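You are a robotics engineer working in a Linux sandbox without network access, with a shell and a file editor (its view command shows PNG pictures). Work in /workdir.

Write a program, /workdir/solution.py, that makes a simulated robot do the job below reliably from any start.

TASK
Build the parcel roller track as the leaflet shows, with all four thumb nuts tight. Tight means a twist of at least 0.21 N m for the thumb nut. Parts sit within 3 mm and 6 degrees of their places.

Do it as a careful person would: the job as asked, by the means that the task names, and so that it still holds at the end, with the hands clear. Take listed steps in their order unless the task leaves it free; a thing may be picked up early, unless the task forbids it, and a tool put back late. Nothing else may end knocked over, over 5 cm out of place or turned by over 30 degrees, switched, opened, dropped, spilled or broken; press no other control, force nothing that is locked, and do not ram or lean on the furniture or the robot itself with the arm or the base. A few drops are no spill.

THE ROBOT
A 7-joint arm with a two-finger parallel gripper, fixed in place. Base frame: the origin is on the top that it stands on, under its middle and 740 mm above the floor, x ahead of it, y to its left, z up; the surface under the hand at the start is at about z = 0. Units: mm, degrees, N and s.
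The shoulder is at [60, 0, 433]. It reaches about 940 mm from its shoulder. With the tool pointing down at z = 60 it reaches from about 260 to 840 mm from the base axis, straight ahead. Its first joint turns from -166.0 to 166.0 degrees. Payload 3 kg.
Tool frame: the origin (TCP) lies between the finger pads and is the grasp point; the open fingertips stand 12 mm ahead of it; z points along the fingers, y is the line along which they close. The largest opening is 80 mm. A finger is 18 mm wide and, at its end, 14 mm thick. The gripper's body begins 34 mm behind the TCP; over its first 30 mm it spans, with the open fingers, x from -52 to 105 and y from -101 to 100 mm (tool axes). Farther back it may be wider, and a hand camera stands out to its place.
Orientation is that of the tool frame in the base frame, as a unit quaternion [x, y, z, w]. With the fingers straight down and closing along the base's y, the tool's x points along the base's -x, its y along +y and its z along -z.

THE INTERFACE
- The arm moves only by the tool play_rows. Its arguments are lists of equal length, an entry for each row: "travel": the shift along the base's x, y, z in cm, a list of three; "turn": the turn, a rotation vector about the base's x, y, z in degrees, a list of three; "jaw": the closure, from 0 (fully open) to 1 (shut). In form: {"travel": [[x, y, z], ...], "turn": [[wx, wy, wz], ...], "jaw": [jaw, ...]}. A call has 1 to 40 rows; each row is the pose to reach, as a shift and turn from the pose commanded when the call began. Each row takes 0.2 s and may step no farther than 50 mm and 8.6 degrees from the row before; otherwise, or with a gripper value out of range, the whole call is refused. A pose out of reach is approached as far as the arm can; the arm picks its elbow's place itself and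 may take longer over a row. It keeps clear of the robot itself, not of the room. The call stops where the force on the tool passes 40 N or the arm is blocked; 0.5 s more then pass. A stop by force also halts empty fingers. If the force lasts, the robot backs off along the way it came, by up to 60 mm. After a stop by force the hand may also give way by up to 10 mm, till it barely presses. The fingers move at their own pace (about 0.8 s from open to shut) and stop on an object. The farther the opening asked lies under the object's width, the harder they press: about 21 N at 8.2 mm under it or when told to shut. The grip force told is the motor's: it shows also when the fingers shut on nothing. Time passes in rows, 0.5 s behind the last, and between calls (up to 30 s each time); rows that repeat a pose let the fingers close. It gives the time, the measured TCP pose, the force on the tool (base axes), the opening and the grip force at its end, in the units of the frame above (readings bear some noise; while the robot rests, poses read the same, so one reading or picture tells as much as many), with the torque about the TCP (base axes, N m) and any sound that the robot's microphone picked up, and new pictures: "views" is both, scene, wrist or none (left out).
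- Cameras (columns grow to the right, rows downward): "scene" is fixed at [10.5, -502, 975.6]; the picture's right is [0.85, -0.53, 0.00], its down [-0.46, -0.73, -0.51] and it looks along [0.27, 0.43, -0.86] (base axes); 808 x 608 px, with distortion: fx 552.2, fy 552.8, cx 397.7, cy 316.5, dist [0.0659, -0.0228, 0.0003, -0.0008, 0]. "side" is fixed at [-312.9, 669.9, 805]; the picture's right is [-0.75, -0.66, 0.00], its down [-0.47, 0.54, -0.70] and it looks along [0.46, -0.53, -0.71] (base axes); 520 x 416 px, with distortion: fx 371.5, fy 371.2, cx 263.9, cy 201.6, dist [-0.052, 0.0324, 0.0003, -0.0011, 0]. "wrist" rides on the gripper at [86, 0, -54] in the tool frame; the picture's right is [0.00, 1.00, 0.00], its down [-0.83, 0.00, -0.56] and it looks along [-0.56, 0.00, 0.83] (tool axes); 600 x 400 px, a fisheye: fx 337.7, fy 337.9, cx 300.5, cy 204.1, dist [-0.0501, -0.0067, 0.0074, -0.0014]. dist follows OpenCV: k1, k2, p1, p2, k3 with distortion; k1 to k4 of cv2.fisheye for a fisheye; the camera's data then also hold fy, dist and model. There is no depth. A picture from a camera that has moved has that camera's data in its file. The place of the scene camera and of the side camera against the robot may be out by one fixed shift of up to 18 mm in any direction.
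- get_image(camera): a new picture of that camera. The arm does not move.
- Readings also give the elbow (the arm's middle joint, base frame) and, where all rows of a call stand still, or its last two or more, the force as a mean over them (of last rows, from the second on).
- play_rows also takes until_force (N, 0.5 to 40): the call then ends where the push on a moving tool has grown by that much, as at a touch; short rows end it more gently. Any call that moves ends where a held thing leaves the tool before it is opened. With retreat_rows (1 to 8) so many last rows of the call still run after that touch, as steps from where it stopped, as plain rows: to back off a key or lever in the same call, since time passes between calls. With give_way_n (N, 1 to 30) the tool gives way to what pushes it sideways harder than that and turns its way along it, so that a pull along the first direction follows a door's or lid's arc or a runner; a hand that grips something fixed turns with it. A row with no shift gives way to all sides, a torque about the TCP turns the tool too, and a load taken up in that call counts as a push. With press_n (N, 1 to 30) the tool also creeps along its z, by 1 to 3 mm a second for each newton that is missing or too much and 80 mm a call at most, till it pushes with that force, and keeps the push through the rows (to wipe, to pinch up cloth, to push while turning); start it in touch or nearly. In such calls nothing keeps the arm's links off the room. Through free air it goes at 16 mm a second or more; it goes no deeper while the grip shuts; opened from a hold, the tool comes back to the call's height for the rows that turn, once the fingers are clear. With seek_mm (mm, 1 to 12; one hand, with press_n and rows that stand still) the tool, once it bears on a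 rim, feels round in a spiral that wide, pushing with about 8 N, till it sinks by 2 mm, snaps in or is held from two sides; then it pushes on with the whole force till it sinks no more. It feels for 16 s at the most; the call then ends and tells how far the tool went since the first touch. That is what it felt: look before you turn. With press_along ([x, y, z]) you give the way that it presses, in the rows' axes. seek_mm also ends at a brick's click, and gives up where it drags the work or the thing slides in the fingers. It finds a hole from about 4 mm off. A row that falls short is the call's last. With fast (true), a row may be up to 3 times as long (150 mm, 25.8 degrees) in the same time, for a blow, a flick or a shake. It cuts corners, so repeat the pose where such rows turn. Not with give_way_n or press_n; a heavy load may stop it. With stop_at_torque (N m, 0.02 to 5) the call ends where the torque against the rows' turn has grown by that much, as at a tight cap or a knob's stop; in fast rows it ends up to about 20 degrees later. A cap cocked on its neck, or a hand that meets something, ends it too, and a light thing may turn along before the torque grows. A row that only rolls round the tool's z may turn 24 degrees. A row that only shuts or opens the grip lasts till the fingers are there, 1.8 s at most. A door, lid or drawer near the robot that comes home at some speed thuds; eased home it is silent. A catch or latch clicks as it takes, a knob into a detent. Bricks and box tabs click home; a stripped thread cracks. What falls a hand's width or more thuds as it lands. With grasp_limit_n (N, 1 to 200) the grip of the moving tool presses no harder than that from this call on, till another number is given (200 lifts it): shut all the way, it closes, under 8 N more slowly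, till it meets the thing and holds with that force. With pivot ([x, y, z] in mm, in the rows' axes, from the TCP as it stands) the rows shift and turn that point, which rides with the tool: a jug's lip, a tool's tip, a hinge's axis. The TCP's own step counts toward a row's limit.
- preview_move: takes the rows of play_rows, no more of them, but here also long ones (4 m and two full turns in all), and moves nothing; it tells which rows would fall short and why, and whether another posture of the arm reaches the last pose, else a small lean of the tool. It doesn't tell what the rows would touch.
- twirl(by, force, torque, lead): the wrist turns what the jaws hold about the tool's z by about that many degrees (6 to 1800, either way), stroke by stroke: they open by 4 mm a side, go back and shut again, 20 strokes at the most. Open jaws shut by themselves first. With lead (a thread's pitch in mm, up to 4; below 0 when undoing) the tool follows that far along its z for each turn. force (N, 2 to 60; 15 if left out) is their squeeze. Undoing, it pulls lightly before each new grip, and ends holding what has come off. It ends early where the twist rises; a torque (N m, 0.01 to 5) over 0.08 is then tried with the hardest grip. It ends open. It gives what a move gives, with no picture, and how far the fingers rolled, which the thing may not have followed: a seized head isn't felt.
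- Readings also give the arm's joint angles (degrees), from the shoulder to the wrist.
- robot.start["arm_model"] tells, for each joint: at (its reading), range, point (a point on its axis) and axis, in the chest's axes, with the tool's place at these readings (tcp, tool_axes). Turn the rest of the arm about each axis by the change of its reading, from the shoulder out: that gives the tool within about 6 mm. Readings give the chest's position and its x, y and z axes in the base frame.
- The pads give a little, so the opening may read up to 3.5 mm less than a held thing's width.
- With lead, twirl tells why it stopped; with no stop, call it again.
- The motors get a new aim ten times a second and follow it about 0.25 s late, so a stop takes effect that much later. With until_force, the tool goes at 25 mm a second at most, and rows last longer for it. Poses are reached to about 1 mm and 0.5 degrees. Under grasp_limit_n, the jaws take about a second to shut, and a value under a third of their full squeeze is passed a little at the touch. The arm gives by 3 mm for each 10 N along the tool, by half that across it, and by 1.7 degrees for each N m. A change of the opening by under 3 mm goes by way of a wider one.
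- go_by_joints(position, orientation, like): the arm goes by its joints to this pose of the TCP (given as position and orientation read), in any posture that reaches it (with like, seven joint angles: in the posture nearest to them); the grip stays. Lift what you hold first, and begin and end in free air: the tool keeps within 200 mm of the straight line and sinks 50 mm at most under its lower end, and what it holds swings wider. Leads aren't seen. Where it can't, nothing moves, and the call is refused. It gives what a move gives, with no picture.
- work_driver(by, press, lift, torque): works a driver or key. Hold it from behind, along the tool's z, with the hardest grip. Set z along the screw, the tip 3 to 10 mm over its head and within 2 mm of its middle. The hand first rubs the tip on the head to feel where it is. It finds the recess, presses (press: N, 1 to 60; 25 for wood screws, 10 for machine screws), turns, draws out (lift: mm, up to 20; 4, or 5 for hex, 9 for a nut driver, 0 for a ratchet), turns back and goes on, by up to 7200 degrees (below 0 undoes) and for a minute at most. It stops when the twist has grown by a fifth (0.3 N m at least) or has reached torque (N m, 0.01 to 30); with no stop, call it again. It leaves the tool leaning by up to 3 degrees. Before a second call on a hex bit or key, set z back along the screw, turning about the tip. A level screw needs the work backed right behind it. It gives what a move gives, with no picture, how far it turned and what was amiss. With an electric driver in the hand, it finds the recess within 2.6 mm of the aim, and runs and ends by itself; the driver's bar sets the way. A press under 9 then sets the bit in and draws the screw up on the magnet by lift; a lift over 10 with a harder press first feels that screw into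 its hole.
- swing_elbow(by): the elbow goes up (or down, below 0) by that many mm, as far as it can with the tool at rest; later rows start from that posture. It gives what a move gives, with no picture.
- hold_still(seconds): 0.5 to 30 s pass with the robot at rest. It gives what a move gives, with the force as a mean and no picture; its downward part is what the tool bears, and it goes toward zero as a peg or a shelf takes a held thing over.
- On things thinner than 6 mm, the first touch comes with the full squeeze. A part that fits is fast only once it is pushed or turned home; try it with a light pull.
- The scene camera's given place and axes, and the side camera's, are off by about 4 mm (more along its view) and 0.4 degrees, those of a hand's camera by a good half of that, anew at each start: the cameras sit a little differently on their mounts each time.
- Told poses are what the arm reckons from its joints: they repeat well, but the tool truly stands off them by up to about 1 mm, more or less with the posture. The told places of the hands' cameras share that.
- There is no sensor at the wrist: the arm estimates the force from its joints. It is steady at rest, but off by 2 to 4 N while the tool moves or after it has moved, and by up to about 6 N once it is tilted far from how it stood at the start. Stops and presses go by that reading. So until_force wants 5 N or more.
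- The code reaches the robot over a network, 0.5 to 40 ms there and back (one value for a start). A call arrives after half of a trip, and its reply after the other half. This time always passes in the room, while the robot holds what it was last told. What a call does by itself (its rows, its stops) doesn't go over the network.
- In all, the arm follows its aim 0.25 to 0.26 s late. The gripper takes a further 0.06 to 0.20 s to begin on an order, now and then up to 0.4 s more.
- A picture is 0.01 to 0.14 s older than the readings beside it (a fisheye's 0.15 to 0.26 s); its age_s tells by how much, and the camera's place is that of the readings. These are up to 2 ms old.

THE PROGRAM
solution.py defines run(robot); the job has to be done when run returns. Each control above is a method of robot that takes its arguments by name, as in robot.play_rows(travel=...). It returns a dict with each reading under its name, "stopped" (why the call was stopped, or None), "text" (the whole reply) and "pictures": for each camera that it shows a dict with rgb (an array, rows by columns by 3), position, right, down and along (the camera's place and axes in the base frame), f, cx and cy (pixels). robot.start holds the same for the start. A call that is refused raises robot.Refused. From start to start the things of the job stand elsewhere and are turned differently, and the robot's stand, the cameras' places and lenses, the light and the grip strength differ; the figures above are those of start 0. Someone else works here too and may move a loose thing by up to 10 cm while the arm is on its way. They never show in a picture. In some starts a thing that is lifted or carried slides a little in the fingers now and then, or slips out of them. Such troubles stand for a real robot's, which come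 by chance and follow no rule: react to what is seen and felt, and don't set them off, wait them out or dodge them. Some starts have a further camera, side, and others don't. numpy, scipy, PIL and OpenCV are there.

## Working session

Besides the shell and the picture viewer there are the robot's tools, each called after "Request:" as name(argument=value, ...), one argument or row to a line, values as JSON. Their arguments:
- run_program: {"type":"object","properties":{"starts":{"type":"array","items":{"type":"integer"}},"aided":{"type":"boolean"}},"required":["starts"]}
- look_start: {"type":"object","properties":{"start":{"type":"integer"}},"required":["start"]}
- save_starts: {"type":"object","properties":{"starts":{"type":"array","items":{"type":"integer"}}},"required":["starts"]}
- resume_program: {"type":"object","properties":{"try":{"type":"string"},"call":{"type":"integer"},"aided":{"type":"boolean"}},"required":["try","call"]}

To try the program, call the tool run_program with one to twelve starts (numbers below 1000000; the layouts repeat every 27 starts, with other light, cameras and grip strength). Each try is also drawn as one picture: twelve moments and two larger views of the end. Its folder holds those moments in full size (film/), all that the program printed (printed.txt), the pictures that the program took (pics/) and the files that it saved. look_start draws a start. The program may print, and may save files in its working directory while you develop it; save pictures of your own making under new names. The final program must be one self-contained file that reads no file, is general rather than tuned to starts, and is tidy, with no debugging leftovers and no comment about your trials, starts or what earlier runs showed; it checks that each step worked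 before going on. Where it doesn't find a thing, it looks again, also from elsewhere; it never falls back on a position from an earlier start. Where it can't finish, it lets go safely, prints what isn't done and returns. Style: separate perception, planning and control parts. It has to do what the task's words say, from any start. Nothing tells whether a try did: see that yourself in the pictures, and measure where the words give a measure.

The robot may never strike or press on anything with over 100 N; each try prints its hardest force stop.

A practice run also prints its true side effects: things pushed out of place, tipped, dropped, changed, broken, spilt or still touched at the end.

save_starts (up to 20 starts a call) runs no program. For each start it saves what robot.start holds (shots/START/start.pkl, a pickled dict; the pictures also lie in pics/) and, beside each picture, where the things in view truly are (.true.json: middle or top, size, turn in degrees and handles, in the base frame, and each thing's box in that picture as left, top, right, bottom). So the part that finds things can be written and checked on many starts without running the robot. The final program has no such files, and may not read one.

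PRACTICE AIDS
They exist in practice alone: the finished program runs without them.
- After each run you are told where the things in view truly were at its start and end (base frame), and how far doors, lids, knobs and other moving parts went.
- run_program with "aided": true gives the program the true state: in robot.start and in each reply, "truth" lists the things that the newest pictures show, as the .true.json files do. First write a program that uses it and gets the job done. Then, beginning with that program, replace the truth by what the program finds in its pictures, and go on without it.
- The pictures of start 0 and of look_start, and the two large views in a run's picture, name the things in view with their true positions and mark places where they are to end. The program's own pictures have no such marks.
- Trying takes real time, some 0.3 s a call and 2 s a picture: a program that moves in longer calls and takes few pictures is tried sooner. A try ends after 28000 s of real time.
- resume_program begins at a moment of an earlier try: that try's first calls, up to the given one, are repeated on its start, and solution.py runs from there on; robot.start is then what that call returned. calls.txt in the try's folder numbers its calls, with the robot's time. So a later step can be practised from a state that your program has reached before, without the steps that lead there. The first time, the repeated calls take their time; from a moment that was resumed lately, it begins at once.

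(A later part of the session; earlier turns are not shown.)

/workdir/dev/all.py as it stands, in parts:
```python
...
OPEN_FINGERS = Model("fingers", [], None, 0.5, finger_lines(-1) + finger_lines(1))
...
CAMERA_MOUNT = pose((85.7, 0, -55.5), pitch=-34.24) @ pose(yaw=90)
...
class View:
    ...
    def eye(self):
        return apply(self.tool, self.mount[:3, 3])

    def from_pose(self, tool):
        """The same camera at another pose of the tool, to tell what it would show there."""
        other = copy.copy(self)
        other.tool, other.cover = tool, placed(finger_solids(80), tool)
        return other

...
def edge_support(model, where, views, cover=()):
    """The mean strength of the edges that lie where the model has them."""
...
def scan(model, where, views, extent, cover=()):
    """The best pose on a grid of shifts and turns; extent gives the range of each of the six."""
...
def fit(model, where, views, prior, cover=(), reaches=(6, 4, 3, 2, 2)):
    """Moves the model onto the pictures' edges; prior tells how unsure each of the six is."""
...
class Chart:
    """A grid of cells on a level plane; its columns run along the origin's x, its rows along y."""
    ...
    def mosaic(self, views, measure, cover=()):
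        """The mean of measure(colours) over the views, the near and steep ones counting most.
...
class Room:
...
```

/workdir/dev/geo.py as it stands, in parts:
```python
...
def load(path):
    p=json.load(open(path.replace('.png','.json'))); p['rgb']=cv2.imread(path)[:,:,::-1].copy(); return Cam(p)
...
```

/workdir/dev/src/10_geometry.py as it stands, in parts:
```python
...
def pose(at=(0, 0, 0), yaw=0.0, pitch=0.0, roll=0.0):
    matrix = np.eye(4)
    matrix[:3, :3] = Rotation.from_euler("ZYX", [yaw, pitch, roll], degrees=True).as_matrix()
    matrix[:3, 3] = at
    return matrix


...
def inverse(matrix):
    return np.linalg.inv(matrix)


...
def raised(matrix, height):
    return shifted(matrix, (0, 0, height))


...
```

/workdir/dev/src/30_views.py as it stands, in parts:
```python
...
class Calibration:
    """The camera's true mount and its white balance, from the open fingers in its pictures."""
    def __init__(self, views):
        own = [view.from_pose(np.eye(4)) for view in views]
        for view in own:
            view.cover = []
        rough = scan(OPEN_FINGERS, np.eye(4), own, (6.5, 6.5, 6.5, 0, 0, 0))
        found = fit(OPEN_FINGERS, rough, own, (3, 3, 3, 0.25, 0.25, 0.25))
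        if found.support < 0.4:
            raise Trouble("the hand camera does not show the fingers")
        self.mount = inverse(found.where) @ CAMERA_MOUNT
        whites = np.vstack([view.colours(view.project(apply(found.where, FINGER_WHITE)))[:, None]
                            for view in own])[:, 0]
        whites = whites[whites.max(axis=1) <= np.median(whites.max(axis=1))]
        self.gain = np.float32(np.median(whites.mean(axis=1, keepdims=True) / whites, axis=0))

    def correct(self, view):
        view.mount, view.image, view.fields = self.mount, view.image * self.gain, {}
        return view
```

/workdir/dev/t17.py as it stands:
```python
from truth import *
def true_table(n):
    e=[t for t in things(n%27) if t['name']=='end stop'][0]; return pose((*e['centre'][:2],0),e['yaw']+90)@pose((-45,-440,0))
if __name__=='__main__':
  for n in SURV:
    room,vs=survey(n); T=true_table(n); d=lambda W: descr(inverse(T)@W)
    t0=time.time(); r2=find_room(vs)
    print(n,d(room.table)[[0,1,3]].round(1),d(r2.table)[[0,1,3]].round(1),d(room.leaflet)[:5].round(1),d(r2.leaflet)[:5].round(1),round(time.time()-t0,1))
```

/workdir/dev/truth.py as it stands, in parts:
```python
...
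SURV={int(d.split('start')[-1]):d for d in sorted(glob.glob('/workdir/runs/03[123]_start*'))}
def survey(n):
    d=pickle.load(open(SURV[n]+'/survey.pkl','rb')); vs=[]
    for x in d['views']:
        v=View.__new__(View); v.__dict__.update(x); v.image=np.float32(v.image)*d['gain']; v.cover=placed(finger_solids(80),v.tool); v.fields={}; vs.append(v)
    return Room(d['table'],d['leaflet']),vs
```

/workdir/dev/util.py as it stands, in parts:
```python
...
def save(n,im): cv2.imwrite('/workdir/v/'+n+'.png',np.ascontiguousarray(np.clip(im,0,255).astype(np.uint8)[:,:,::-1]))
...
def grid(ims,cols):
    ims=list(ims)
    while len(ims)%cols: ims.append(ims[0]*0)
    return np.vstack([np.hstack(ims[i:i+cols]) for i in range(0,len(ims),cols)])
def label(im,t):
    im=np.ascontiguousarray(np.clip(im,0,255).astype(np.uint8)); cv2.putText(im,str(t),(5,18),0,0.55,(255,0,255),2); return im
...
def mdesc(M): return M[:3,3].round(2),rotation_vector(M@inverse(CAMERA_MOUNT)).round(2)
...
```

```bash
cd /workdir/dev; cat src/40_room.py src/50_kinematics.py src/55_paths.py src/58_lookouts.py
```

```text
# ======================================================================================
# Perception: the room and the frame
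# ======================================================================================

@dataclass
class Room:
    table: np.ndarray
    leaflet: np.ndarray

    @property
    def furniture(self):
        solids = placed(FURNITURE, self.table) + [LEAFLET_BOARD.moved(self.leaflet)]
        return [solid.grown(2) for solid in solids]

    @property
    def cover(self):
        """What hides the table from the camera."""
        return OWN_BASE + self.furniture[1:2] + self.furniture[-1:]

    def on_table(self, points):
        return (np.abs(apply(inverse(self.table), points)[..., :2]) < TABLE_HALF).all(axis=-1)


def find_room(views):
    """The table by its outline, and the leaflet that stands at its far side."""
    chart = Chart(pose((300, 0, 0)), (760, 1000), 8)
    edges, _ = chart.mosaic(views, edge_field, OWN_BASE)
    (_, table), = chart.matches(edges, outline_template(*TABLE_HALF, 7), 730, np.arange(-90, 90, 1.5))
    if (table[:3, 3] - SHOULDER) @ table[:3, 0] < 0:
        table = table @ pose(yaw=180)
    table = scan(TABLE, table, views, (12, 12, 0, 0, 0, 1.2), OWN_BASE)
    table = fit(TABLE, table, views, (8, 8, 0, 0, 0, 1), OWN_BASE)
    stands = table.where @ twist([(x, y, 3, 0, 0, yaw) for x, y, yaw in itertools.product(
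        range(110, 270, 7), range(-300, 300, 9), range(-8, 9, 2))])
    points, directions = (column[::5] for column in LEAFLET.edges(SHOULDER))
    merit = sum(alignment(view, points, directions, stands, 2.5) for view in views)
    leaflet = scan(LEAFLET, stands[merit.argmax()], views, (6, 6, 0, 0, 2, 1.5))
    leaflet = fit(LEAFLET, leaflet, views, (5, 5, 2, 0, 2, 1))
    if min(table.support, leaflet.support) < 0.15:
        return None
    return Room(table.where, leaflet.where)


def frame_template(x, y, yaw):
    """The frame from above, to be matched on a blue and a red layer."""
    rails = oblong(x, np.abs(y) - 78, 185, 11)
    blue_bars, red_bar = oblong(np.abs(x + 82.5) - 82.5, y, 13, 62), oblong(x - 165, y, 13, 62)
    around = oblong(x, y, 205, 110) & ~rails & ~blue_bars
    return (mean_over(rails | blue_bars) - mean_over(around), 0.4 * mean_over(red_bar))


def find_frame(room, views):
    chart = Chart(raised(room.table, 22), TABLE_HALF, 5)
    layers, _ = chart.mosaic(views, lambda colours: np.dstack([blue(colours), red(colours)]),
                             room.cover)
    (score, where), = chart.matches(layers, frame_template, 235, range(0, 360, 3))
    if score < 0.45:
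        return None
    where = shifted(where, (0, 0, -where[2, 3]))
    return measure_frame(where, best_views(views, where, 4, room.cover), 6, room.cover).where


def measure_frame(where, views, doubt, cover):
    """The frame's pose on the table, which is known to within about doubt."""
    where = scan(FRAME, where, views, (doubt, doubt, 0, 0, 0, doubt / 3), cover)
    return fit(FRAME, where, views, (2, 2, 0, 0, 0, 0.7), cover, (4, 3, 2, 2))


def best_views(views, where, count, cover=()):
    """The views that show a place best."""
    points = apply(where, [(-8, 0, 0), (8, 0, 0), (0, -8, 0), (0, 8, 0), (0, 0, 8)]) + (0, 0, 3)
    merits = np.array([(view.shows(points, cover) * view.sharpness(points)).mean() for view in views])
    return [views[index] for index in np.argsort(-merits)[:count] if merits[index] > 0.35 * merits.max()]


# ======================================================================================
# Planning: the arm's postures and paths
# ======================================================================================

SHOULDER = np.array([60.0, 0.0, 433.0])
LINKS = ((0, 0, 0), (0, 0, -90), (0, 316, 90), (82.5, 0, 90), (-82.5, 384, -90), (0, 0, 90),
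         (88, 0, 90))
JOINT_SIGN = np.array([1, 1, 1, -1, 1, -1, 1])
JOINT_ZERO = np.array([0, 0, 0, 0, 0, 180, 0])
JOINT_RANGE = np.array([[-164, 164], [-99, 99], [-164, 164], [6, 174], [-164, 164], [-33, 179],
                        [-209, 119]])
WRIST_TO_TOOL = pose((0, 0, 207), yaw=180)


def sphere_row(start, end, radius, count):
    return np.c_[np.linspace(start, end, count), np.full(count, radius)]


LINK_SPHERES = (
    (2, sphere_row((0, 0, -200), (0, 0, -70), 64, 3)),
    (3, sphere_row((0, 0, -55), (0, 0, 55), 64, 3)),
    (4, sphere_row((0, 0, -300), (0, 0, -220), 62, 2)),
    (4, sphere_row((0, 65, -170), (0, 85, -60), 38, 3)),
    (4, sphere_row((0, 75, 0), (0, 0, 0), 55, 2)),
    (6, sphere_row((0, 0, -35), (0, 0, 70), 50, 4)),
    (6, sphere_row((20, 35, 84), (45, 45, 84), 28, 2)),
)
HAND_SPHERES = np.vstack([
    sphere_row((0, -82, -53), (0, 82, -53), 22, 9),
    sphere_row((0, -76, -78), (0, 76, -78), 30, 5),
    [(90, 0, -60, 22), (60, 0, -80, 14), (-40, 0, -56, 18), (-40, 0, -76, 18)],
])
OWN_BASE = [
    Box.spanning((-200, 152), (-130, 178), (0, 102)),
    Rod.upright(78, (100, 300), SHOULDER[:2]),
    Rod.upright(66, (300, 433), SHOULDER[:2]),
    Box.spanning((-95, 60), (-95, 95), (100, 225)),
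    Rod.upright(45, (100, 1500), (-155, 130)),
]


def link_frames(joints):
    """The frames of the seven links and the tool, for postures along the first axis."""
    angles = np.radians(np.atleast_2d(joints) * JOINT_SIGN + JOINT_ZERO)
    frame, frames = pose(SHOULDER), []
    for (offset, rise, tilt), angle in zip(LINKS, angles.T):
        turn = np.tile(pose((0, 0, rise)), (len(angle), 1, 1))
        turn[:, 0, 0] = turn[:, 1, 1] = np.cos(angle)
        turn[:, 1, 0], turn[:, 0, 1] = np.sin(angle), -np.sin(angle)
        frame = frame @ pose((offset, 0, 0), roll=tilt) @ turn
        frames.append(frame)
    return frames + [frame @ WRIST_TO_TOOL]


def postures(tool, margin=3.0):
    """The joint angles that reach a tool pose, sampled along the arm's free self-motion."""
    def dot(first, second):
        return (first * second).sum(axis=-1)

    last = tool @ inverse(WRIST_TO_TOOL)
    q7 = np.radians(np.arange(JOINT_RANGE[6, 0], JOINT_RANGE[6, 1], 1.5))
    q7, branch = np.tile(q7, 2), np.repeat([-1, 1], len(q7))
    x6 = np.outer(np.cos(q7), last[:3, 0]) - np.outer(np.sin(q7), last[:3, 1])
    y6 = np.tile(-last[:3, 2], (len(q7), 1))
    z6 = np.cross(x6, y6)
    reach = last[:3, 3] - LINKS[6][0] * x6 - SHOULDER
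    upper, fore, offset = LINKS[2][1], LINKS[4][1], LINKS[3][0]
    bones = np.hypot([upper, fore], offset)
    with np.errstate(invalid="ignore"):
        bend = np.arccos((dot(reach, reach) - bones @ bones) / (2 * bones.prod()))
        q4 = -bend - np.arctan2(offset, [upper, fore]).sum()
        along = fore - offset * np.sin(q4) + upper * np.cos(q4)
        q6 = (np.arctan2(dot(reach, x6), dot(reach, y6))
              + branch * np.arccos(along / np.hypot(dot(reach, x6), dot(reach, y6))))
        z5 = np.sin(q6)[:, None] * x6 + np.cos(q6)[:, None] * y6
        x5 = np.cos(q6)[:, None] * x6 - np.sin(q6)[:, None] * y6
        x4 = -unit(reach - along[:, None] * z5)
        z4 = np.cross(x4, z5)
        q5 = np.arctan2(-dot(x5, z4), dot(x5, x4))
        z3 = np.sin(q4)[:, None] * x4 + np.cos(q4)[:, None] * z5
        x3 = np.cos(q4)[:, None] * x4 - np.sin(q4)[:, None] * z5
        found = []
        for side in (1, -1):
            q1 = np.arctan2(side * z3[:, 1], side * z3[:, 0])
            z2 = np.c_[-np.sin(q1), np.cos(q1), np.zeros(len(q1))]
            q3 = np.arctan2(dot(x3, z2), dot(x3, np.cross(z2, z3)))
            found.append(np.c_[q1, side * np.arccos(z3[:, 2]), q3, q4, q5, q6, q7])
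        joints = (np.degrees(np.vstack(found)) - JOINT_ZERO) * JOINT_SIGN
        middle = JOINT_RANGE.mean(axis=1)
        joints = middle + wrapped(joints - middle)
        return joints[limit_room(joints) >= margin]


def limit_room(joints):
    """How far the postures are from their nearest joint limit."""
    return np.minimum(joints - JOINT_RANGE[:, 0], JOINT_RANGE[:, 1] - joints).min(axis=-1)


def carried(frames, spheres):
    return np.einsum("nij,sj->nsi", frames[:, :3, :3], spheres[:, :3]) + frames[:, None, :3, 3]


def arm_spheres(frames, hand=HAND_SPHERES):
    """Centres and radii of spheres that cover the arm from the upper arm to the hand."""
    groups = LINK_SPHERES + ((7, hand),)
    return (np.concatenate([carried(frames[link], spheres) for link, spheres in groups], axis=1),
            np.concatenate([spheres[:, 3] for _, spheres in groups]))


def own_gap(frames, hand=HAND_SPHERES):
    """How far the wrist and the hand stay from the robot's base, shoulder and upper arm."""
    centres, radii = arm_spheres(frames, hand)
    trunk = np.vstack([sphere_row((0, 0, -60), (0, 0, 60), 64, 3), [(0, -110, 0, 62)]])
    outer, outer_radii = centres[:, 11:], radii[11:]
    between = length(outer[:, :, None] - carried(frames[1], trunk)[:, None])
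    return np.minimum((between - outer_radii[:, None] - trunk[:, 3]).min(axis=(1, 2)),
                      gap(OWN_BASE, outer, outer_radii))


OWN_BERTH = 28.0  # go_by_joints wants about this much room between the hand and the robot
FINGER_SPHERES = np.array([(x, y, z, 3.0) for x in (-6, 0, 6) for y, z in (
    (3, 9), (11, 6), (11.3, 0), (12, -6), (17.5, -12), (23, -19), (25, -27))])


def hand_spheres(opening, load=None):
    """Spheres on the hand, its fingers and a load (a part in the tool's axes)."""
    finger = FINGER_SPHERES + (0, opening / 2, 0, 0)
    spheres = [HAND_SPHERES, finger, finger * (1, -1, 1, 1)]
    if load is not None:
        girth = max(load.model.half[1:])
        reach = max(load.model.half[0] - girth, 0)
        ends = apply(load.where, [(-reach, 0, 0), (reach, 0, 0)])
        spheres.append(sphere_row(*ends, girth, 1 + int(reach / 12)))
    return np.vstack(spheres)


def arm_gap(frames, solids):
    """How far the links from the upper arm to the wrist stay from the solids."""
    return gap(solids, *arm_spheres(frames, HAND_SPHERES[:0]))


def shortfall(value, wanted):
    return np.maximum(wanted - value, 0)


def strain(joints):
    """A cost for postures near joint limits, stretched out, or with elbow or wrist swung aside."""
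    return (np.abs(joints[:, 2]) / 30 + np.abs(joints[:, 4]) / 60 + shortfall(joints[:, 1], -20) / 20
            + shortfall(limit_room(joints), 15) / 3 + shortfall(joints[:, 3], 60) / 10)


def posture_costs(joints, hand, solids, berth):
    frames = link_frames(joints)
    own, room = own_gap(frames, hand), arm_gap(frames, solids)
    costs = strain(joints) + shortfall(own, 25) / 5 + shortfall(room, 40) / 8
    return np.where((own > berth) & (room > 12), costs, np.inf)


def crowding(tools, opening, solids):
    """A cost for the hand's nearness to the solids at some tool poses; infinite if it touches."""
    tools, hand = np.asarray(tools), hand_spheres(opening)
    centres = carried(tools, hand)
    gaps = np.array([(solid.distance(centres) - hand[:, 3]).min() for solid in solids
                     if solid.distance(tools[-1, :3, 3]) < 220])
    return shortfall(gaps, 6).sum() / 2 if (gaps > -1).all() else np.inf


def best_stance(tools, hand, solids):
    """The cost and the first posture of the easiest way to pass through nearby tool poses."""
    costs = following = None
    for tool in tools[::-1]:
        joints = postures(tool)[::2]
        if not len(joints):
            return np.inf, None
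        onward = 0.0
        if following is not None:
            jumps = np.abs(joints[:, None] - following).max(axis=-1)
            onward = (costs[jumps.argmin(axis=1)]
                      + np.where(jumps.min(axis=1) < 30, jumps.min(axis=1) / 15, np.inf))
        berth = OWN_BERTH if tool is tools[0] else 3
        costs, following = posture_costs(joints, hand, solids, berth) + onward, joints
        if np.isinf(costs).all():
            return np.inf, None
    return costs.min() / len(tools), following[costs.argmin()]


def clearances(joints, hand, solids):
    frames = link_frames(joints)
    return gap(solids, *arm_spheres(frames, hand)), own_gap(frames, hand)


def leg_is_free(start, end, hand, solids):
    """Whether a straight move of the joints keeps clear of the solids and of the robot itself."""
    count = 3 + int(np.abs(end - start)[:4].max() / 2 + np.abs(end - start)[4:].max() / 6)
    return all(gaps.min() > min(OWN_BERTH, gaps[0], gaps[-1]) - 2
               for gaps in clearances(np.linspace(start, end, count), hand, solids))


HIGH_BENDS = ((-20, 0, 157, 0, 44), (-3, 0, 139, 0, 44), (-13, 0, 138, 0, 55))


def detours(start, goal):
    """Postures that may serve as way points: over both ends, and high up between them."""
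    found, bearings = [], []
    for joints in (start, goal):
        tool = link_frames(joints)[-1][0]
        outward = (tool[:3, 3] - SHOULDER) * (1, 1, 0)
        bearings.append(heading(outward))
        inward = unit(outward) * np.clip(400 - length(outward), -130, 130)
        for shift in ((0, 0, 90), inward * 0.5 + (0, 0, 30), inward + (0, 0, 110)):
            options = postures(shifted(tool, shift), 8)
            if len(options):
                found.append(options[length(options - joints).argmin()])
    for bearing, share in itertools.product((*bearings, np.mean(bearings)), (0, 0.5, 1)):
        roll = np.clip(start[6] + share * (goal[6] - start[6]), *(JOINT_RANGE[6] + (10, -10)))
        found += [np.array([bearing, *bends, roll]) for bends in HIGH_BENDS]
    for near, far in ((start, goal), (goal, start)):
        for share in (0.33, 0.66):
            found.append(np.array([near[0], -5, near[2] / 2, 150, near[4] * share, 15,
                                   np.clip(near[6] * share + far[6] * (1 - share), -195, 105)]))
    return found


def plan_route(start, goal, hand, solids, barred=()):
    """The shortest free chain of postures to the goal, as (from, to) legs, none of them barred."""
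    nodes = [start, goal] + detours(start, goal)
    room, own = clearances(np.array(nodes), hand, solids)
    usable = [1] + [index for index in range(2, len(nodes)) if min(room[index], own[index]) > OWN_BERTH]
    weights = np.array([1.5, 1.5, 1, 1, 0.5, 0.5, 0.3])
    queue, reached = [(0.0, 0.0, (0,))], set()
    while queue:
        _, spent, chain = heapq.heappop(queue)
        last = chain[-1]
        if last in reached or (last and (
                any(np.allclose(leg, (nodes[chain[-2]], nodes[last]), atol=8) for leg in barred)
                or not leg_is_free(nodes[chain[-2]], nodes[last], hand, solids))):
            continue
        if last == 1:
            return [(nodes[first], nodes[second]) for first, second in zip(chain, chain[1:])]
        reached.add(last)
        for index in set(usable) - reached:
            cost = spent + 15 + length((nodes[index] - nodes[last]) * weights)
            heapq.heappush(queue, (cost + length((goal - nodes[index]) * weights), cost,
                                   chain + (index,)))
    raise Trouble("there is no free way for the arm")


# ======================================================================================
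# Planning: where to look from
# ======================================================================================

def lookout(bearing, radius, height, pitch):
    return pose(SHOULDER * (1, 1, 0), bearing) @ pose((radius, 0, height), pitch=pitch) @ DOWN


def first_lookouts(offset=0.0):
    """High poses near the robot, which are safe before anything is known of the room."""
    return [lookout(bearing + offset, 380, 330, 15) for bearing in (90, 45, 0, -45, -90)]


def plan_survey(room, views, count):
    """Postures for further pictures, which show best what the views have shown least."""
    cells = Chart(room.table, TABLE_HALF, 40).points.reshape(-1, 3)

    def merit(view):
        return view.shows(cells, room.cover) * (view.sharpness(cells) / 0.27) ** 4

    seen = sum(merit(view) for view in views)
    tools = [lookout(*place) for place in itertools.product(
        range(-120, 121, 15), range(340, 741, 80), (240,), (10, 32))]
    merits = np.array([merit(views[0].from_pose(tool)) for tool in tools])
    chosen, hand = [], hand_spheres(80)
    while len(chosen) < count and merits.any():
        best = np.log((seen + merits + 0.08) / (seen + 0.08)).sum(axis=1).argmax()
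        if gap(room.furniture, carried(tools[best][None], hand), hand[:, 3])[0] > 30:
            effort, joints = best_stance([tools[best]], hand, room.furniture)
            if effort < 4:
                chosen.append(joints)
                seen = seen + merits[best]
        merits[best] = 0
    return sorted(chosen, key=lambda joints: joints[0])
```

```bash
cd /workdir/dev; cat src/60_plans.py src/70_arm.py; cat exp17.py; cat truth.py; cat util.py; cat lib.py; cat build.py
```

```text
# ======================================================================================
# Planning: the order of the work, and the grips
# ======================================================================================

BACK_OFF, LIFT_OFF = 55.0, 25.0


@dataclass(eq=False)
class Step:
    """A part's place in the frame's axes.

    The part first meets the work at entry above its seat, and may be let go at any of the
    heights in drops.
    """
    kind: Kind
    seat: np.ndarray
    entry: float
    drops: tuple


def leaflet_steps():
    def on_studs(kind, z, drops, places):
        return [Step(kind, pose((*at, z)), STUD_TOP + kind.half[2] - z, drops) for at in places]

    rollers = [STEEL_ROLLER] * 4 + [BRAKE_ROLLER, STEEL_ROLLER, BRAKE_ROLLER]
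    rails = [(0, -78), (0, 78)]
    return ([Step(kind, pose((x, 0, 34), 90), 10, (6, 14)) for kind, x in zip(rollers, NOTCHES)]
            + [Step(END_STOP, pose((NOTCHES[-1], 0, 55), 90), 10, (2,))]
            + on_studs(KEEPER_BAR, 42, (14, 22, 30, 36), rails)
            + on_studs(SPACER, 54, (2, 12, 22, 32), STUDS)
            + on_studs(GUIDE_RAIL, 70, (3, 8, 13), rails)
            + on_studs(THUMB_NUT, 83.5, (0,), STUDS))


@dataclass
class Errand:
    """A short stroke of the tool from hover to tool; joints is the posture at hover."""
    cost: float = np.inf
    hover: np.ndarray = None
    tool: np.ndarray = None
    joints: np.ndarray = None
    seat: np.ndarray = None
    drop: float = 0.0


def tilt(tool):
    return float(np.degrees(np.arccos(np.clip(-tool[2, 2], -1, 1))))


def easiest(errands, opening, obstacles, scene, load=None):
    """The best of some errands, with its posture filled in."""
    for errand in errands:
        rise = errand.hover[:3, 3] - errand.tool[:3, 3]
        way = [shifted(errand.tool, share * rise) for share in (1, 0.6, 0.3, 0.12, 0)]
        errand.cost += crowding(way, opening, obstacles)
    best, hand = Errand(), hand_spheres(opening, load)
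    for errand in sorted(errands, key=lambda errand: errand.cost):
        if errand.cost + 0.7 >= best.cost:
            break
        effort, errand.joints = best_stance([errand.hover, errand.tool], hand, scene.airspace())
        errand.cost += effort
        best = min(best, errand, key=lambda errand: errand.cost)
    return best


def approach_opening(kind):
    return kind.width + (6 if kind.half[0] > 50 and kind.width > 25 else 9)


def plan_pick(scene, part, grip):
    tools = [part.where @ twin @ grip for twin in part.model.twins]
    errands = [Errand(tilt(tool) / 12, raised(tool @ pose((0, 0, -BACK_OFF)), LIFT_OFF), tool)
               for tool in tools if tilt(tool) < 50]
    return easiest(errands, approach_opening(part.model), scene.obstacles(part), scene)


def plan_place(scene, step, held):
    """The stroke that brings a held part (its pose in the tool's axes) down to its seat."""
    errands = []
    hover = STUD_TOP + 22 + step.kind.half[2] - step.seat[2, 3]
    for twin, drop in itertools.product(step.kind.twins, step.drops):
        if twin[2, 2] > 0.999:
            seated = scene.frame @ step.seat @ twin @ inverse(held)
            errands.append(Errand((drop - step.drops[0]) / 15, raised(seated, hover),
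                                  raised(seated, drop), seat=step.seat @ twin, drop=drop))
    return easiest(errands, step.kind.width + 4, scene.obstacles(), scene, Part(step.kind, held))


def grips(kind):
    """The tool's poses in a part's axes, each with a cost, the plainest first."""
    found = [(abs(slide) / 8 + abs(pitch) / 15, pose((slide, 0, kind.rise), pitch=pitch) @ DOWN)
             for slide in kind.slides for pitch in kind.pitches]
    return sorted(found, key=lambda grip: grip[0])


def plan_transfer(scene, part, step):
    """The pick whose grip suits both the part's present place and its seat."""
    best = Errand()
    for cost, grip in grips(part.model):
        if cost + 3.0 >= best.cost:
            break
        pick = plan_pick(scene, part, grip)
        if cost + pick.cost < best.cost:
            pick.seat = inverse(grip)
            pick.cost += cost + plan_place(scene, step, inverse(grip)).cost
            best = min(best, pick, key=lambda errand: errand.cost)
    return best


# ======================================================================================
# Control: the arm
# ======================================================================================

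class Arm:
    """Moves the robot and keeps its latest readings."""

    def __init__(self, robot):
        self.robot, self.calibration = robot, None
        self.note(robot.start)
        self.jaw = 1.0 if robot.start["gripper_force"] > 5 else 1 - self.opening / 80

    def note(self, reply):
        self.tool = pose(reply["position"])
        self.tool[:3, :3] = Rotation.from_quat(reply["orientation"]).as_matrix()
        self.joints = np.array(reply["joint angles"], float)
        self.opening, self.force = reply["finger_gap"], np.array(reply["ft_force"])
        self.reply = reply
        return reply

    def rows(self, shifts, turns=None, **options):
        turns = np.zeros(np.shape(shifts)) if turns is None else turns
        return self.note(self.robot.play_rows(
            travel=(np.asarray(shifts) / 10).tolist(), turn=np.asarray(turns).tolist(),
            jaw=[self.jaw] * len(shifts), **options))

    def move(self, goal, step=25.0, **guards):
        """Moves the tool straight to a pose, and tells whether nothing stopped it."""
        shift, turn = goal[:3, 3] - self.tool[:3, 3], rotation_vector(goal @ inverse(self.tool))
        count = int(np.clip(np.ceil(max(length(shift) / step, length(turn) / 8)), 1, 38))
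        shares = np.minimum(np.arange(1, count + 2) / count, 1)[:, None]
        return not self.rows(shares * shift, shares * turn, **guards)["stopped"]

    def error(self, goal):
        return float(length(goal[:3, 3] - self.tool[:3, 3]))

    def settle(self, goal, within=0.35):
        """Works off the small error that a move leaves."""
        for _ in range(3):
            if self.error(goal) > within or length(rotation_vector(goal @ inverse(self.tool))) > 0.2:
                self.move(goal)

    def grip(self, opening):
        self.jaw = float(np.clip(1 - opening / 80, 0, 1))
        self.rows(np.zeros((1, 3)))

    def look(self):
        reply = self.rows(np.zeros((1, 3)), views="wrist")
        view = View(reply["pictures"]["wrist"], self.tool, self.opening)
        return self.calibration.correct(view) if self.calibration else view

    def swing(self, joints):
        tool = link_frames(joints)[-1][0]
        self.note(self.robot.go_by_joints(
            position=tool[:3, 3].tolist(), like=joints.tolist(),
            orientation=Rotation.from_matrix(tool[:3, :3]).as_quat().tolist()))
        if self.reply["stopped"]:
            raise Trouble("the arm was stopped on its way")

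    def travel(self, goal, solids, load=None):
        """Brings the arm to a posture along a free route, in steps that the robot follows closely."""
        hand, barred = hand_spheres(self.opening, load), []
        strides = np.array([45, 35, 45, 35, 40, 35, 70]) * (1 if load else 1.6)
        while len(barred) < 5:
            try:
                for start, end in plan_route(self.joints, goal, hand, solids, barred):
                    count = 1 + int(np.abs((end - start) / strides).max())
                    for joints in np.linspace(start, end, count + 1)[1:]:
                        self.swing(joints)
                return
            except self.robot.Refused:
                print("refused", self.joints.round(), joints.round())  # DEBUG
                barred.append((self.joints, end))
        raise Trouble("the robot refuses every way")


import pickle
def run(robot):
    a=Arm(robot); a.grip(80); vs=[]; low=[Box.spanning((-2000,2000),(-2000,2000),(-500,200))]
    for T in first_lookouts():
        a.travel(best_stance([T],hand_spheres(80),low)[1],low); vs.append(a.look())
    a.calibration=Calibration(vs); vs=[a.calibration.correct(v) for v in vs]
    room=find_room(vs); air=[Box.spanning((-2000,2000),(-2000,2000),(-500,100))]+room.furniture
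    for q in plan_survey(room,vs,9):
        a.travel(q,air); vs.append(a.look())
    for v in vs: v.image=np.clip(v.image/a.calibration.gain+.5,0,255).astype(np.uint8)
    pickle.dump(dict(table=room.table,leaflet=room.leaflet,gain=a.calibration.gain,views=[{k:x for k,x in v.__dict__.items() if k!='cover'} for v in vs]),open('survey.pkl','wb'))
from util import *
def things(i):
    out={}
    for f in sorted(glob.glob(f'/workdir/shots/{i}/pics/*.true.json')):
        for t in json.load(open(f))['things']: out[(t['name'],tuple(t['centre']))]=t
    return list(out.values())
def frame_of(i):
    t=[t for t in things(i) if t['name']=='track frame'][0]; return pose((*t['centre'][:2],0),t['yaw'])
RUNS={int(d.split('start')[-1]):d for d in sorted(glob.glob('/workdir/runs/01[12]_start*')+glob.glob('/workdir/runs/005_*'))}
def ringv(n):
    vs=[view(f) for f in sorted(glob.glob(RUNS[n]+"/pics/*_wrist.png"))[1:]]; c=Calibration(vs); return [c.correct(v) for v in vs]
KINDS={k.name:k for k in (STEEL_ROLLER,BRAKE_ROLLER,END_STOP,KEEPER_BAR,GUIDE_RAIL,SPACER,THUMB_NUT)}
def true_parts(i):
    out=[]
    for t in things(i):
        k=KINDS.get(t['name'])
        if k: out.append(Part(k,pose(t['centre'],t['yaw']+(90 if k in(STEEL_ROLLER,BRAKE_ROLLER,END_STOP) else 0))))
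    return out
def furnish(T,L): return [s.grown(4) for s in placed(FURNITURE,T)+[LEAFLET_BOARD.moved(L)]]
SURV={int(d.split('start')[-1]):d for d in sorted(glob.glob('/workdir/runs/03[123]_start*'))}
def survey(n):
    d=pickle.load(open(SURV[n]+'/survey.pkl','rb')); vs=[]
    for x in d['views']:
        v=View.__new__(View); v.__dict__.update(x); v.image=np.float32(v.image)*d['gain']; v.cover=placed(finger_solids(80),v.tool); v.fields={}; vs.append(v)
    return Room(d['table'],d['leaflet']),vs
from lib import *
import json,glob,pickle,time
def pic(path):
    p=json.load(open(path.replace('.png','.json'))); p['rgb']=cv2.imread(path)[:,:,::-1].copy(); return p
def told(p):
    T=pose(p['position']); T[:3,:3]=Rotation.from_matrix(np.array([p[n] for n in ('right','down','along')]).T).as_matrix(); return T@inverse(CAMERA_MOUNT)
def view(path,gap=80):
    p=pic(path); return View(p,told(p),gap)
def save(n,im): cv2.imwrite('/workdir/v/'+n+'.png',np.ascontiguousarray(np.clip(im,0,255).astype(np.uint8)[:,:,::-1]))
def overlay(view,items,scale=2,cover=()):
    im=cv2.resize(np.clip(view.image,0,255).astype(np.uint8),None,fx=scale,fy=scale,interpolation=cv2.INTER_CUBIC)
    for model,where in items:
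        t=Trace(view,model,where,2,cover)
        if not len(t.points): continue
        o,w=t.nearest_edges()
        for u,a,b in zip(t.pixels,o,w):
            cv2.circle(im,tuple((((u+0.5)*scale-0.5)*8).astype(int)),8,(0,255,0) if abs(a)<1 and b>0.25 else (255,0,0),-1,cv2.LINE_AA,3)
    return im
def grid(ims,cols):
    ims=list(ims)
    while len(ims)%cols: ims.append(ims[0]*0)
    return np.vstack([np.hstack(ims[i:i+cols]) for i in range(0,len(ims),cols)])
def label(im,t):
    im=np.ascontiguousarray(np.clip(im,0,255).astype(np.uint8)); cv2.putText(im,str(t),(5,18),0,0.55,(255,0,255),2); return im
def ortho(v,frame,xr,yr,res):
    X,Y=np.meshgrid(np.arange(*xr,res),np.arange(*yr,res)); P=apply(frame,np.stack([X,Y,0*X],-1)); return v.colours(v.project(P))
def descr(T):
    return np.r_[T[:3,3],Rotation.from_matrix(T[:3,:3]).as_euler('ZYX',degrees=True)]
def mdesc(M): return M[:3,3].round(2),rotation_vector(M@inverse(CAMERA_MOUNT)).round(2)
M0=twist((0,0,0,-.16,0,.04))@CAMERA_MOUNT; M0[:3,3]=(86.1,0.05,-53.85)
def v0(run,n,gap):
    p=pic(glob.glob(f'/workdir/runs/{run}_*/pics/{n}_wrist.png')[0]); s=pickle.load(open('/workdir/shots/0/start.pkl','rb'))
    v=View(p,shifted(told(p),s['position']-told(s['pictures']['wrist'])[:3,3]),gap); v.mount=M0; return v
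import glob as _g
exec(compile(''.join(open(f).read() for f in sorted(_g.glob('/workdir/dev/src/*.py'))),'/workdir/dev/all.py','exec'))
open('/workdir/dev/all.py','w').write(''.join(open(f).read() for f in sorted(_g.glob('/workdir/dev/src/*.py'))))
np.set_printoptions(precision=2,suppress=True,linewidth=160)
import sys,glob
src=''.join(open(f).read() for f in sorted(glob.glob('/workdir/dev/src/*.py')))
for f in sys.argv[1:]: src+='\n\n'+open('/workdir/dev/'+f).read()
open('/workdir/solution.py','w').write(src.rstrip('\n')+'\n')
```

```bash
cd /workdir/dev; cat exp10.py; cat t16.py t19.py; ls
```

```text
def pick(a,sc,part,step):
    m=part.model
    for k in range(2):
        e=plan_transfer(sc,part,step); a.grip(approach_opening(m)); a.travel(e.joints,sc.airspace()); v=a.look()
        ring=m.half[0]<20; ext=(12,12,0,0,0,0) if ring else (0 if m.half[0]>100 else 4,4,0,0,0,2)
        f=locate(m,part.where,v,ext,(3,3,.3,0,0,0) if ring else (.1 if m.half[0]>100 else 3,3,.3,0,0,2)); d=f.where@inverse(part.where); moved=apart(f.where,part.where); part.where=f.where
        print(m.name,descr(f.where),round(f.support,2),'cost',round(e.cost,1),e.joints.round())
        if moved<8: break
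    T=d@e.tool; a.move(T@pose((0,0,-BACK_OFF))); a.move(T,step=5,until_force=10); 
    if a.error(T)>2: show(a,'blocked')
    if a.error(T)>.8: a.move(T)
    a.grip(0); held=e.seat.copy(); held[:3,3]=(inverse(a.tool)@part.where)[:3,3]*(1,0,1)
    a.move(raised(T,LIFT_OFF)); a.move(d@e.hover); sc.loose.remove(part); print('  gap',a.opening)
    return held
def sight(a,sc,m,held,t):
    v=a.look(); long=m.half[0]>100; ring=m.half[0]<20
    g=fit(m,v.tool@held,[v],(.01 if long else 1,.3,1,.01 if not ring else .3,1,.01 if ring else .3))
    print(' ',t,'hand',descr(inverse(v.tool@held)@g.where),round(g.support,2))
    return inverse(v.tool)@g.where
def dither(a,depth,radius,rows=18):
    k=np.arange(1,rows+1); r=radius*np.minimum(1,np.minimum(k,rows-k)/2); an=k*2*np.pi/6
    s=np.c_[r*np.cos(an),r*np.sin(an),-depth*k/rows]
    a.rows(np.vstack([s,s[-1]]),until_force=18)
def place(a,sc,step,held,off=(0,0,0),mode='dither'):
    m=step.kind; e=plan_place(sc,step,held); a.travel(e.joints,sc.airspace(),Part(m,held)); print('  place',round(e.cost,1),e.joints.round(),e.drop)
    held=sight(a,sc,m,held,'hover'); at=lambda h: raised(sc.frame@e.seat,h)@inverse(held)
    T=shifted(at(max(step.entry+2,e.drop)),off); a.move(T); print('  err',T[:3,3]-a.tool[:3,3],rotation_vector(T@inverse(a.tool)))
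    if mode=='seek':
        a.rows(np.zeros((2,3)),press_n=6,seek_mm=4); print(a.reply['text'][:400].split('position')[0]); show(a,'  seek')
    elif step.entry>e.drop:
        dither(a,min(7,step.entry+2-e.drop),1.5); show(a,f'  dither left {a.tool[2,3]-at(step.entry)[2,3]:.1f}')
    sight(a,sc,m,held,'entered')
    T=raised(a.tool,at(e.drop)[2,3]-a.tool[2,3])
    if T[2,3]<a.tool[2,3]-1: a.move(T,step=4,until_force=12); show(a,f'  down left {a.tool[2,3]-T[2,3]:.1f}'); sight(a,sc,m,held,'down')
    return e
def release(a,sc,step,e):
    a.grip(step.kind.width+4); a.move(raised(a.tool,e.hover[2,3]-a.tool[2,3])); a.look(); sc.built.append(Part(step.kind,step.seat))
def parts0():
    return [Part(END_STOP,pose((335,590,33),0))]+[Part(KEEPER_BAR,pose((370,y,20))) for y in (-134,-92)]+[Part(GUIDE_RAIL,pose((370,y,24))) for y in (-176,-218)]+[Part(SPACER,pose(c)) for c in ((612,-312,10),(144,-360,10),(347,-298,18),(84,-286,10))]+[Part(THUMB_NUT,pose(c)) for c in ((443,-5,7.5),(339,-414,7.5),(491,-385,7.5),(272,-293,15.5))]
from truth import *
import sys
ims=[]
for n in map(int,sys.argv[1:]):
    room,vs=survey(n)
    ch=Chart(raised(room.table,18),(400,600),2); m,seen=ch.mosaic(vs,lambda c:c,room.cover)
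    ims.append(label(m,f'{n} ({n%27})'))
save('a',grid(ims,5))
from t17 import *
out={}
for n in SURV:
    r0,vs=survey(n); t0=time.time(); room=find_room(vs); t1=time.time(); F=find_frame(room,vs); t2=time.time()
    for v in vs: v.fields={}
    m=vs[0].mount; c=Calibration(vs[:5]); 
    print(n,descr(inverse(true_table(n))@room.leaflet)[:4].round(1),descr(inverse(frame_of(n%27))@F)[[0,1,3]].round(2),round(edge_support(FRAME,F,best_views(vs,F,4)),2),(c.mount-m)[:3,3].round(1),round(t1-t0,1),round(t2-t1,1),round(time.time()-t2,1))
    out[n]=(room.table,room.leaflet,F)
pickle.dump(out,open('rooms2.pkl','wb'))
013_start0.pkl
013_start28.pkl
all.py
build.py
cal.py
cal0.pkl
cal0b.pkl
dims.py
exp1.py
exp10.py
exp10r.py
exp11.py
exp12.py
exp13.py
exp14.py
exp15.py
exp16.py
exp17.py
exp2.py
exp3.py
exp4.py
exp5.py
exp6.py
exp7.py
exp8.py
exp9.py
exp_base.py
geo.py
kin0.py
lib.py
mini.py
mont.py
rooms.pkl
rooms2.pkl
src
t1.py
t10.py
t11.py
t12.py
t13.py
t14.py
t15.py
t16.py
t17.py
t18.py
t19.py
t2.py
t3.py
t4.py
t5.py
t6.py
t7.py
t8.py
t9.py
truth.py
util.py
```

```bash
cd /workdir/dev; cat > t20.py <<'E'
from truth import *
for n in SURV:
    d=pickle.load(open(SURV[n]+'/survey.pkl','rb')); r0,vs=survey(n); old=vs[0].mount
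    for v in vs: v.image=v.image/d['gain']; v.mount=CAMERA_MOUNT; v.fields={}
    t=time.time()
    own=[v.from_pose(np.eye(4)) for v in vs[:5]]
    for v in own: v.cover=[]
    rough=scan(OPEN_FINGERS,np.eye(4),own,(8,8,8,0,0,0)); f=fit(OPEN_FINGERS,rough,own,(3,3,3,.25,.25,.25))
    m=inverse(f.where)@CAMERA_MOUNT
    print(n,(old-CAMERA_MOUNT)[:3,3].round(1),(m-CAMERA_MOUNT)[:3,3].round(1),mdesc(m)[1],round(f.support,2),round(edge_support(OPEN_FINGERS,CAMERA_MOUNT@inverse(old),own),2),f.spread.round(2),round(time.time()-t,1))
E
python3 t20.py
```

```text
54 [-1.4 -2.7  3.4] [-1.4 -2.7  3.3] [-0.07  0.08  0.04] 0.69 0.69 [0.03 0.07 0.03 0.09 0.19 0.13] 0.2
55 [-0.7 -1.1 -0.7] [-0.7 -1.1 -0.7] [-0.07  0.03 -0.1 ] 0.76 0.76 [0.03 0.06 0.02 0.09 0.19 0.13] 0.1
56 [-2. -1.  4.] [-2. -1.  4.] [-0.13  0.16 -0.13] 0.68 0.68 [0.03 0.07 0.03 0.09 0.19 0.13] 0.1
57 [ 1.8  0.9 -0.1] [ 1.8  0.9 -0.1] [0.09 0.1  0.04] 0.71 0.72 [0.03 0.06 0.03 0.09 0.19 0.13] 0.1
58 [-1.9  1.   0.9] [-1.9  1.   0.9] [0.15 0.04 0.03] 0.73 0.73 [0.03 0.06 0.02 0.09 0.18 0.13] 0.1
59 [ 0.2  0.  -0.7] [ 0.2  0.  -0.7] [-0.07  0.17  0.  ] 0.74 0.74 [0.03 0.06 0.03 0.09 0.19 0.13] 0.1
60 [ 1.   0.7 -3.3] [ 1.   0.7 -3.3] [ 0.18  0.24 -0.14] 0.74 0.74 [0.03 0.06 0.03 0.1  0.19 0.13] 0.2
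61 [-0.6  2.2  0. ] [-0.6  2.2  0. ] [ 0.2   0.02 -0.15] 0.71 0.71 [0.03 0.06 0.03 0.09 0.19 0.13] 0.1
62 [ 2.  -3.  -2.1] [ 2.  -3.  -2.1] [-0.01  0.15 -0.02] 0.74 0.74 [0.03 0.06 0.03 0.1  0.19 0.13] 0.2
63 [ 2.1  0.3 -2. ] [ 2.1  0.3 -2. ] [-0.1   0.13 -0.29] 0.71 0.71 [0.03 0.06 0.03 0.1  0.19 0.13] 0.1
64 [-1.1 -0.1  2. ] [-1.1 -0.1  2. ] [ 0.02  0.15 -0.05] 0.72 0.72 [0.03 0.07 0.02 0.09 0.19 0.13] 0.2
65 [1.6 1.8 1.5] [1.6 1.8 1.5] [-0.09  0.03 -0.02] 0.68 0.68 [0.03 0.06 0.03 0.09 0.19 0.14] 0.1
66 [-0.7  1.8  3.8] [-0.7  1.8  3.8] [-0.01  0.18 -0.03] 0.72 0.72 [0.03 0.07 0.02 0.09 0.18 0.13] 0.1
67 [ 1.   2.5 -3.8] [ 1.   2.5 -3.8] [0.1  0.13 0.07] 0.77 0.77 [0.03 0.06 0.03 0.1  0.19 0.13] 0.1
68 [-1.6 -2.9  2.2] [-1.6 -2.9  2.2] [-0.   -0.   -0.01] 0.65 0.65 [0.03 0.07 0.03 0.1  0.19 0.14] 0.2
69 [-2.8  0.5  0.1] [-2.8  0.5  0.1] [0.08 0.04 0.01] 0.74 0.74 [0.03 0.06 0.02 0.09 0.18 0.13] 0.1
70 [2.  0.8 1.4] [2.  0.8 1.4] [-0.26  0.23  0.02] 0.71 0.71 [0.03 0.06 0.03 0.09 0.19 0.14] 0.1
71 [-0.5  0.3  5. ] [-0.5  0.3  5. ] [-0.02  0.16 -0.25] 0.69 0.69 [0.03 0.07 0.03 0.09 0.18 0.14] 0.1
72 [-0.1 -2.  -0.3] [-0.1 -2.  -0.3] [-0.16  0.15 -0.15] 0.72 0.72 [0.03 0.06 0.03 0.1  0.19 0.13] 0.1
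73 [ 4.5  1.1 -2.3] [ 4.5  1.1 -2.3] [0.12 0.11 0.02] 0.67 0.67 [0.03 0.06 0.03 0.1  0.19 0.14] 0.1
74 [-1.4  1.8  4.6] [-1.4  1.8  4.6] [ 0.14  0.2  -0.11] 0.73 0.73 [0.03 0.06 0.02 0.09 0.18 0.13] 0.1
75 [ 1.1  0.4 -1.8] [ 1.1  0.4 -1.8] [-0.1   0.06  0.08] 0.74 0.74 [0.03 0.06 0.03 0.1  0.19 0.13] 0.1
76 [-0.8 -4.6  6.6] [-4.5 -2.8  9.1] [ 0.07  0.19 -0.2 ] 0.68 0.44 [0.03 0.07 0.02 0.09 0.18 0.14] 0.2
77 [-0.4 -1.9  0.8] [-0.4 -1.9  0.8] [-0.15  0.11 -0.02] 0.76 0.76 [0.03 0.06 0.03 0.09 0.18 0.13] 0.1
78 [-1.7 -0.4  2.2] [-1.7 -0.4  2.2] [ 0.03  0.2  -0.09] 0.74 0.74 [0.03 0.07 0.02 0.09 0.18 0.13] 0.2
79 [-2.3  1.  -1.4] [-2.3  1.  -1.4] [-0.23  0.08 -0.08] 0.72 0.72 [0.03 0.06 0.03 0.1  0.19 0.13] 0.1
80 [ 1.8 -1.5 -0.4] [ 1.8 -1.5 -0.4] [ 0.15  0.13 -0.14] 0.7 0.7 [0.03 0.06 0.03 0.1  0.19 0.13] 0.2
```

```bash
cd /workdir/dev; python3 - <<'E'
s=open('src/30_views.py').read()
old=s[s.index("        rough = scan(OPEN_FINGERS"):s.index("        if found.support < 0.4")]
new='''        starts = [pose(CAMERA_MOUNT[:3, 2] * depth) for depth in range(-18, 19, 6)]
        rough = [scan(OPEN_FINGERS, start, own, (7, 8, 6, 0, 0, 0)) for start in starts]
        found = max((fit(OPEN_FINGERS, where, own, (3, 3, 3, 0.25, 0.25, 0.25)) for where in rough),
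                    key=lambda found: found.support)
'''
s=s.replace(old,new).replace("if found.support < 0.4:","if found.support < 0.5:")
open('src/30_views.py','w').write(s)
s=open('truth.py').read()
s=s.replace("    return Room(d['table'],d['leaflet']),vs","    if n==76:\n        for v in vs: v.image=v.image/d['gain']; v.mount=CAMERA_MOUNT\n        c=Calibration(vs[:5]); vs=[c.correct(v) for v in vs]\n    return Room(d['table'],d['leaflet']),vs")
open('truth.py','w').write(s)
E
cat > t20.py <<'E'
from truth import *
for n in SURV:
    d=pickle.load(open(SURV[n]+'/survey.pkl','rb')); r0,vs=survey(n); old=vs[0].mount
    for v in vs: v.image=v.image/d['gain']; v.mount=CAMERA_MOUNT; v.fields={}
    t=time.time(); m=Calibration(vs[:5]).mount
    print(n,(m-old)[:3,3].round(1),round(time.time()-t,1),end='; ')
E
python3 t20.py; python3 t19.py | cut -c1-80
```

```text
54 [-0.  0. -0.] 0.7; 55 [ 0. -0.  0.] 0.6; 56 [-0.  0. -0.] 0.7; 57 [-0.  0.  0.] 0.6; 58 [-0.  0. -0.] 0.7; 59 [-0.  0. -0.] 0.6; 60 [-0.  0. -0.] 0.7; 61 [ 0. -0.  0.] 0.6; 62 [0. 0. 0.] 0.7; 63 [-0.  0. -0.] 0.6; 64 [ 0. -0.  0.] 0.7; 65 [-0. -0. -0.] 0.6; 66 [0. 0. 0.] 0.7; 67 [0. 0. 0.] 0.6; 68 [0. 0. 0.] 0.6; 69 [-0. -0.  0.] 0.7; 70 [0. 0. 0.] 0.7; 71 [-0.  0. -0.] 0.7; 72 [-0. -0. -0.] 0.7; 73 [0. 0. 0.] 0.6; 74 [-0. -0. -0.] 0.7; 75 [-0. -0. -0.] 0.6; 76 [ 0. -0.  0.] 0.7; 77 [-0.  0. -0.] 0.6; 78 [0. 0. 0.] 0.6; 79 [ 0. -0.  0.] 0.7; 80 [-0.  0. -0.] 0.6; 54 [196.9  -5.1   5.5   0. ] [ 0.25 -1.09 -0.07] 0.48 [ 1.3  2.7 -3.4] 2.6 0.8 0
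55 [195.9  -4.9   6.4   0. ] [ 0.17 -0.64 -0.27] 0.53 [0.7 1.  0.6] 2.5 0.8 0.6
56 [196.4  -5.6   5.5  -0.1] [ 0.81 -1.    0.21] 0.45 [ 1.9  0.8 -4.2] 2.5 0.8 0
57 [197.2  -4.9   5.1   0.1] [ 0.26 -0.39  0.08] 0.52 [-1.9 -0.8  0.1] 2.5 0.8 0
58 [175.8  -2.9   2.3   2.6] [ 1.1  -0.02 -0.28] 0.51 [ 1.9 -0.9 -1. ] 2.5 0.8 0
59 [196.8  -4.4   5.3   0.1] [-0.35 -0.44  0.09] 0.54 [-0.3 -0.1  0.6] 2.4 0.8 0
60 [195.   -5.5   6.4   0.1] [ 1.65 -0.08  0.49] 0.47 [-1.2 -0.8  3. ] 2.5 0.8 0
61 [196.5  -4.5   5.6  -0.1] [ 0.63 -1.07  0.43] 0.49 [ 0.6 -2.2 -0. ] 2.5 0.8 0
62 [196.1  -4.2   5.3   0.1] [-0.46 -0.31 -0.19] 0.53 [-2.1  3.   2. ] 2.7 0.8 0
63 [196.7  -5.5   6.6   0. ] [ 0.79  0.41 -0.34] 0.52 [-2.2 -0.6  1.9] 2.6 0.8 0
64 [196.3  -4.7   6.    0.1] [ 0.52 -0.26  0.01] 0.47 [ 1.   0.  -2.1] 2.6 0.8 0
65 [196.7  -4.9   5.7   0. ] [ 0.23 -0.24  0.05] 0.48 [-1.6 -1.9 -1.5] 2.5 0.8 0
66 [196.6  -5.3   5.5  -0.1] [ 0.48 -0.27 -0.27] 0.57 [ 0.6 -1.8 -4. ] 2.6 0.8 0
67 [196.6  -6.1   5.7  -0.2] [ 1.25 -0.11 -0.35] 0.51 [-1.  -2.4  3.7] 2.6 0.8 0
68 [196.8  -4.9   5.8  -0.1] [ 0.11 -0.5   0.05] 0.44 [ 1.6  2.9 -2.2] 2.6 0.8 0
69 [197.4  -5.3   4.9   0.1] [-0.59  0.07 -0.14] 0.53 [ 2.8 -0.4 -0.1] 2.6 0.8 0
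70 [196.7  -6.    6.5  -0.1] [0.92 0.48 0.31] 0.49 [-2.1 -0.9 -1.6] 2.5 0.8 0.7
71 [195.9  -5.3   6.1   0. ] [-1.41  0.78 -0.01] 0.42 [ 0.4 -0.5 -5.1] 2.5 0.8 0
72 [175.2  -6.4   1.5   0.4] [ 0.18 -0.5   0.07] 0.55 [0.  1.8 0.2] 2.6 0.8 0.7
73 [197.3  -5.4   4.9  -0.1] [-0.01  0.34 -0.18] 0.44 [-4.6 -1.   2.2] 2.6 0.8 0
74 [195.1  -6.7   7.1  -0.2] [ 2.15 -1.25  0.18] 0.42 [ 1.3 -1.8 -4.8] 2.6 0.9 0
75 [196.6  -5.5   7.   -0.2] [ 0.87 -0.4   0.26] 0.55 [-1.1 -0.4  1.8] 2.7 0.9 0
76 [194.9  -5.6   6.5  -0. ] [ 1.37 -0.21 -0.24] 0.41 [ 4.4  2.6 -9.2] 2.7 0.9 0
77 [195.5  -5.7   7.2   0. ] [ 1.45  0.13 -0.01] 0.54 [ 0.3  1.8 -0.9] 2.8 0.9 0
78 [185.1  -6.9   5.4   0.3] [ 1.22 -0.37  0.14] 0.53 [ 1.6  0.3 -2.4] 3.0 0.9 0
79 [197.1  -5.1   5.6  -0. ] [-0.52  0.31  0.16] 0.49 [ 2.3 -1.2  1.3] 3.1 0.9 0
80 [197.8  -5.6   4.8  -0.2] [ 0.36  0.52 -0.21] 0.47 [-1.9  1.4  0.3] 3.1 0.9 0
```

```bash
cd /workdir/dev
cat > t16.py <<'E'
from truth import *
import sys
ims=[]; cell=float(sys.argv[1])
for n in map(int,sys.argv[2:]):
    room,vs=survey(n)
    ch=Chart(raised(room.table,14),(400,600),cell); m,seen=ch.mosaic(vs,lambda c:c,room.cover)
    ims.append(label(m,f'{n} ({n%27})'))
save('a',grid(ims,len(ims)))
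E
python3 t16.py 1.25 54 77 59
```

```text
(no output)
```

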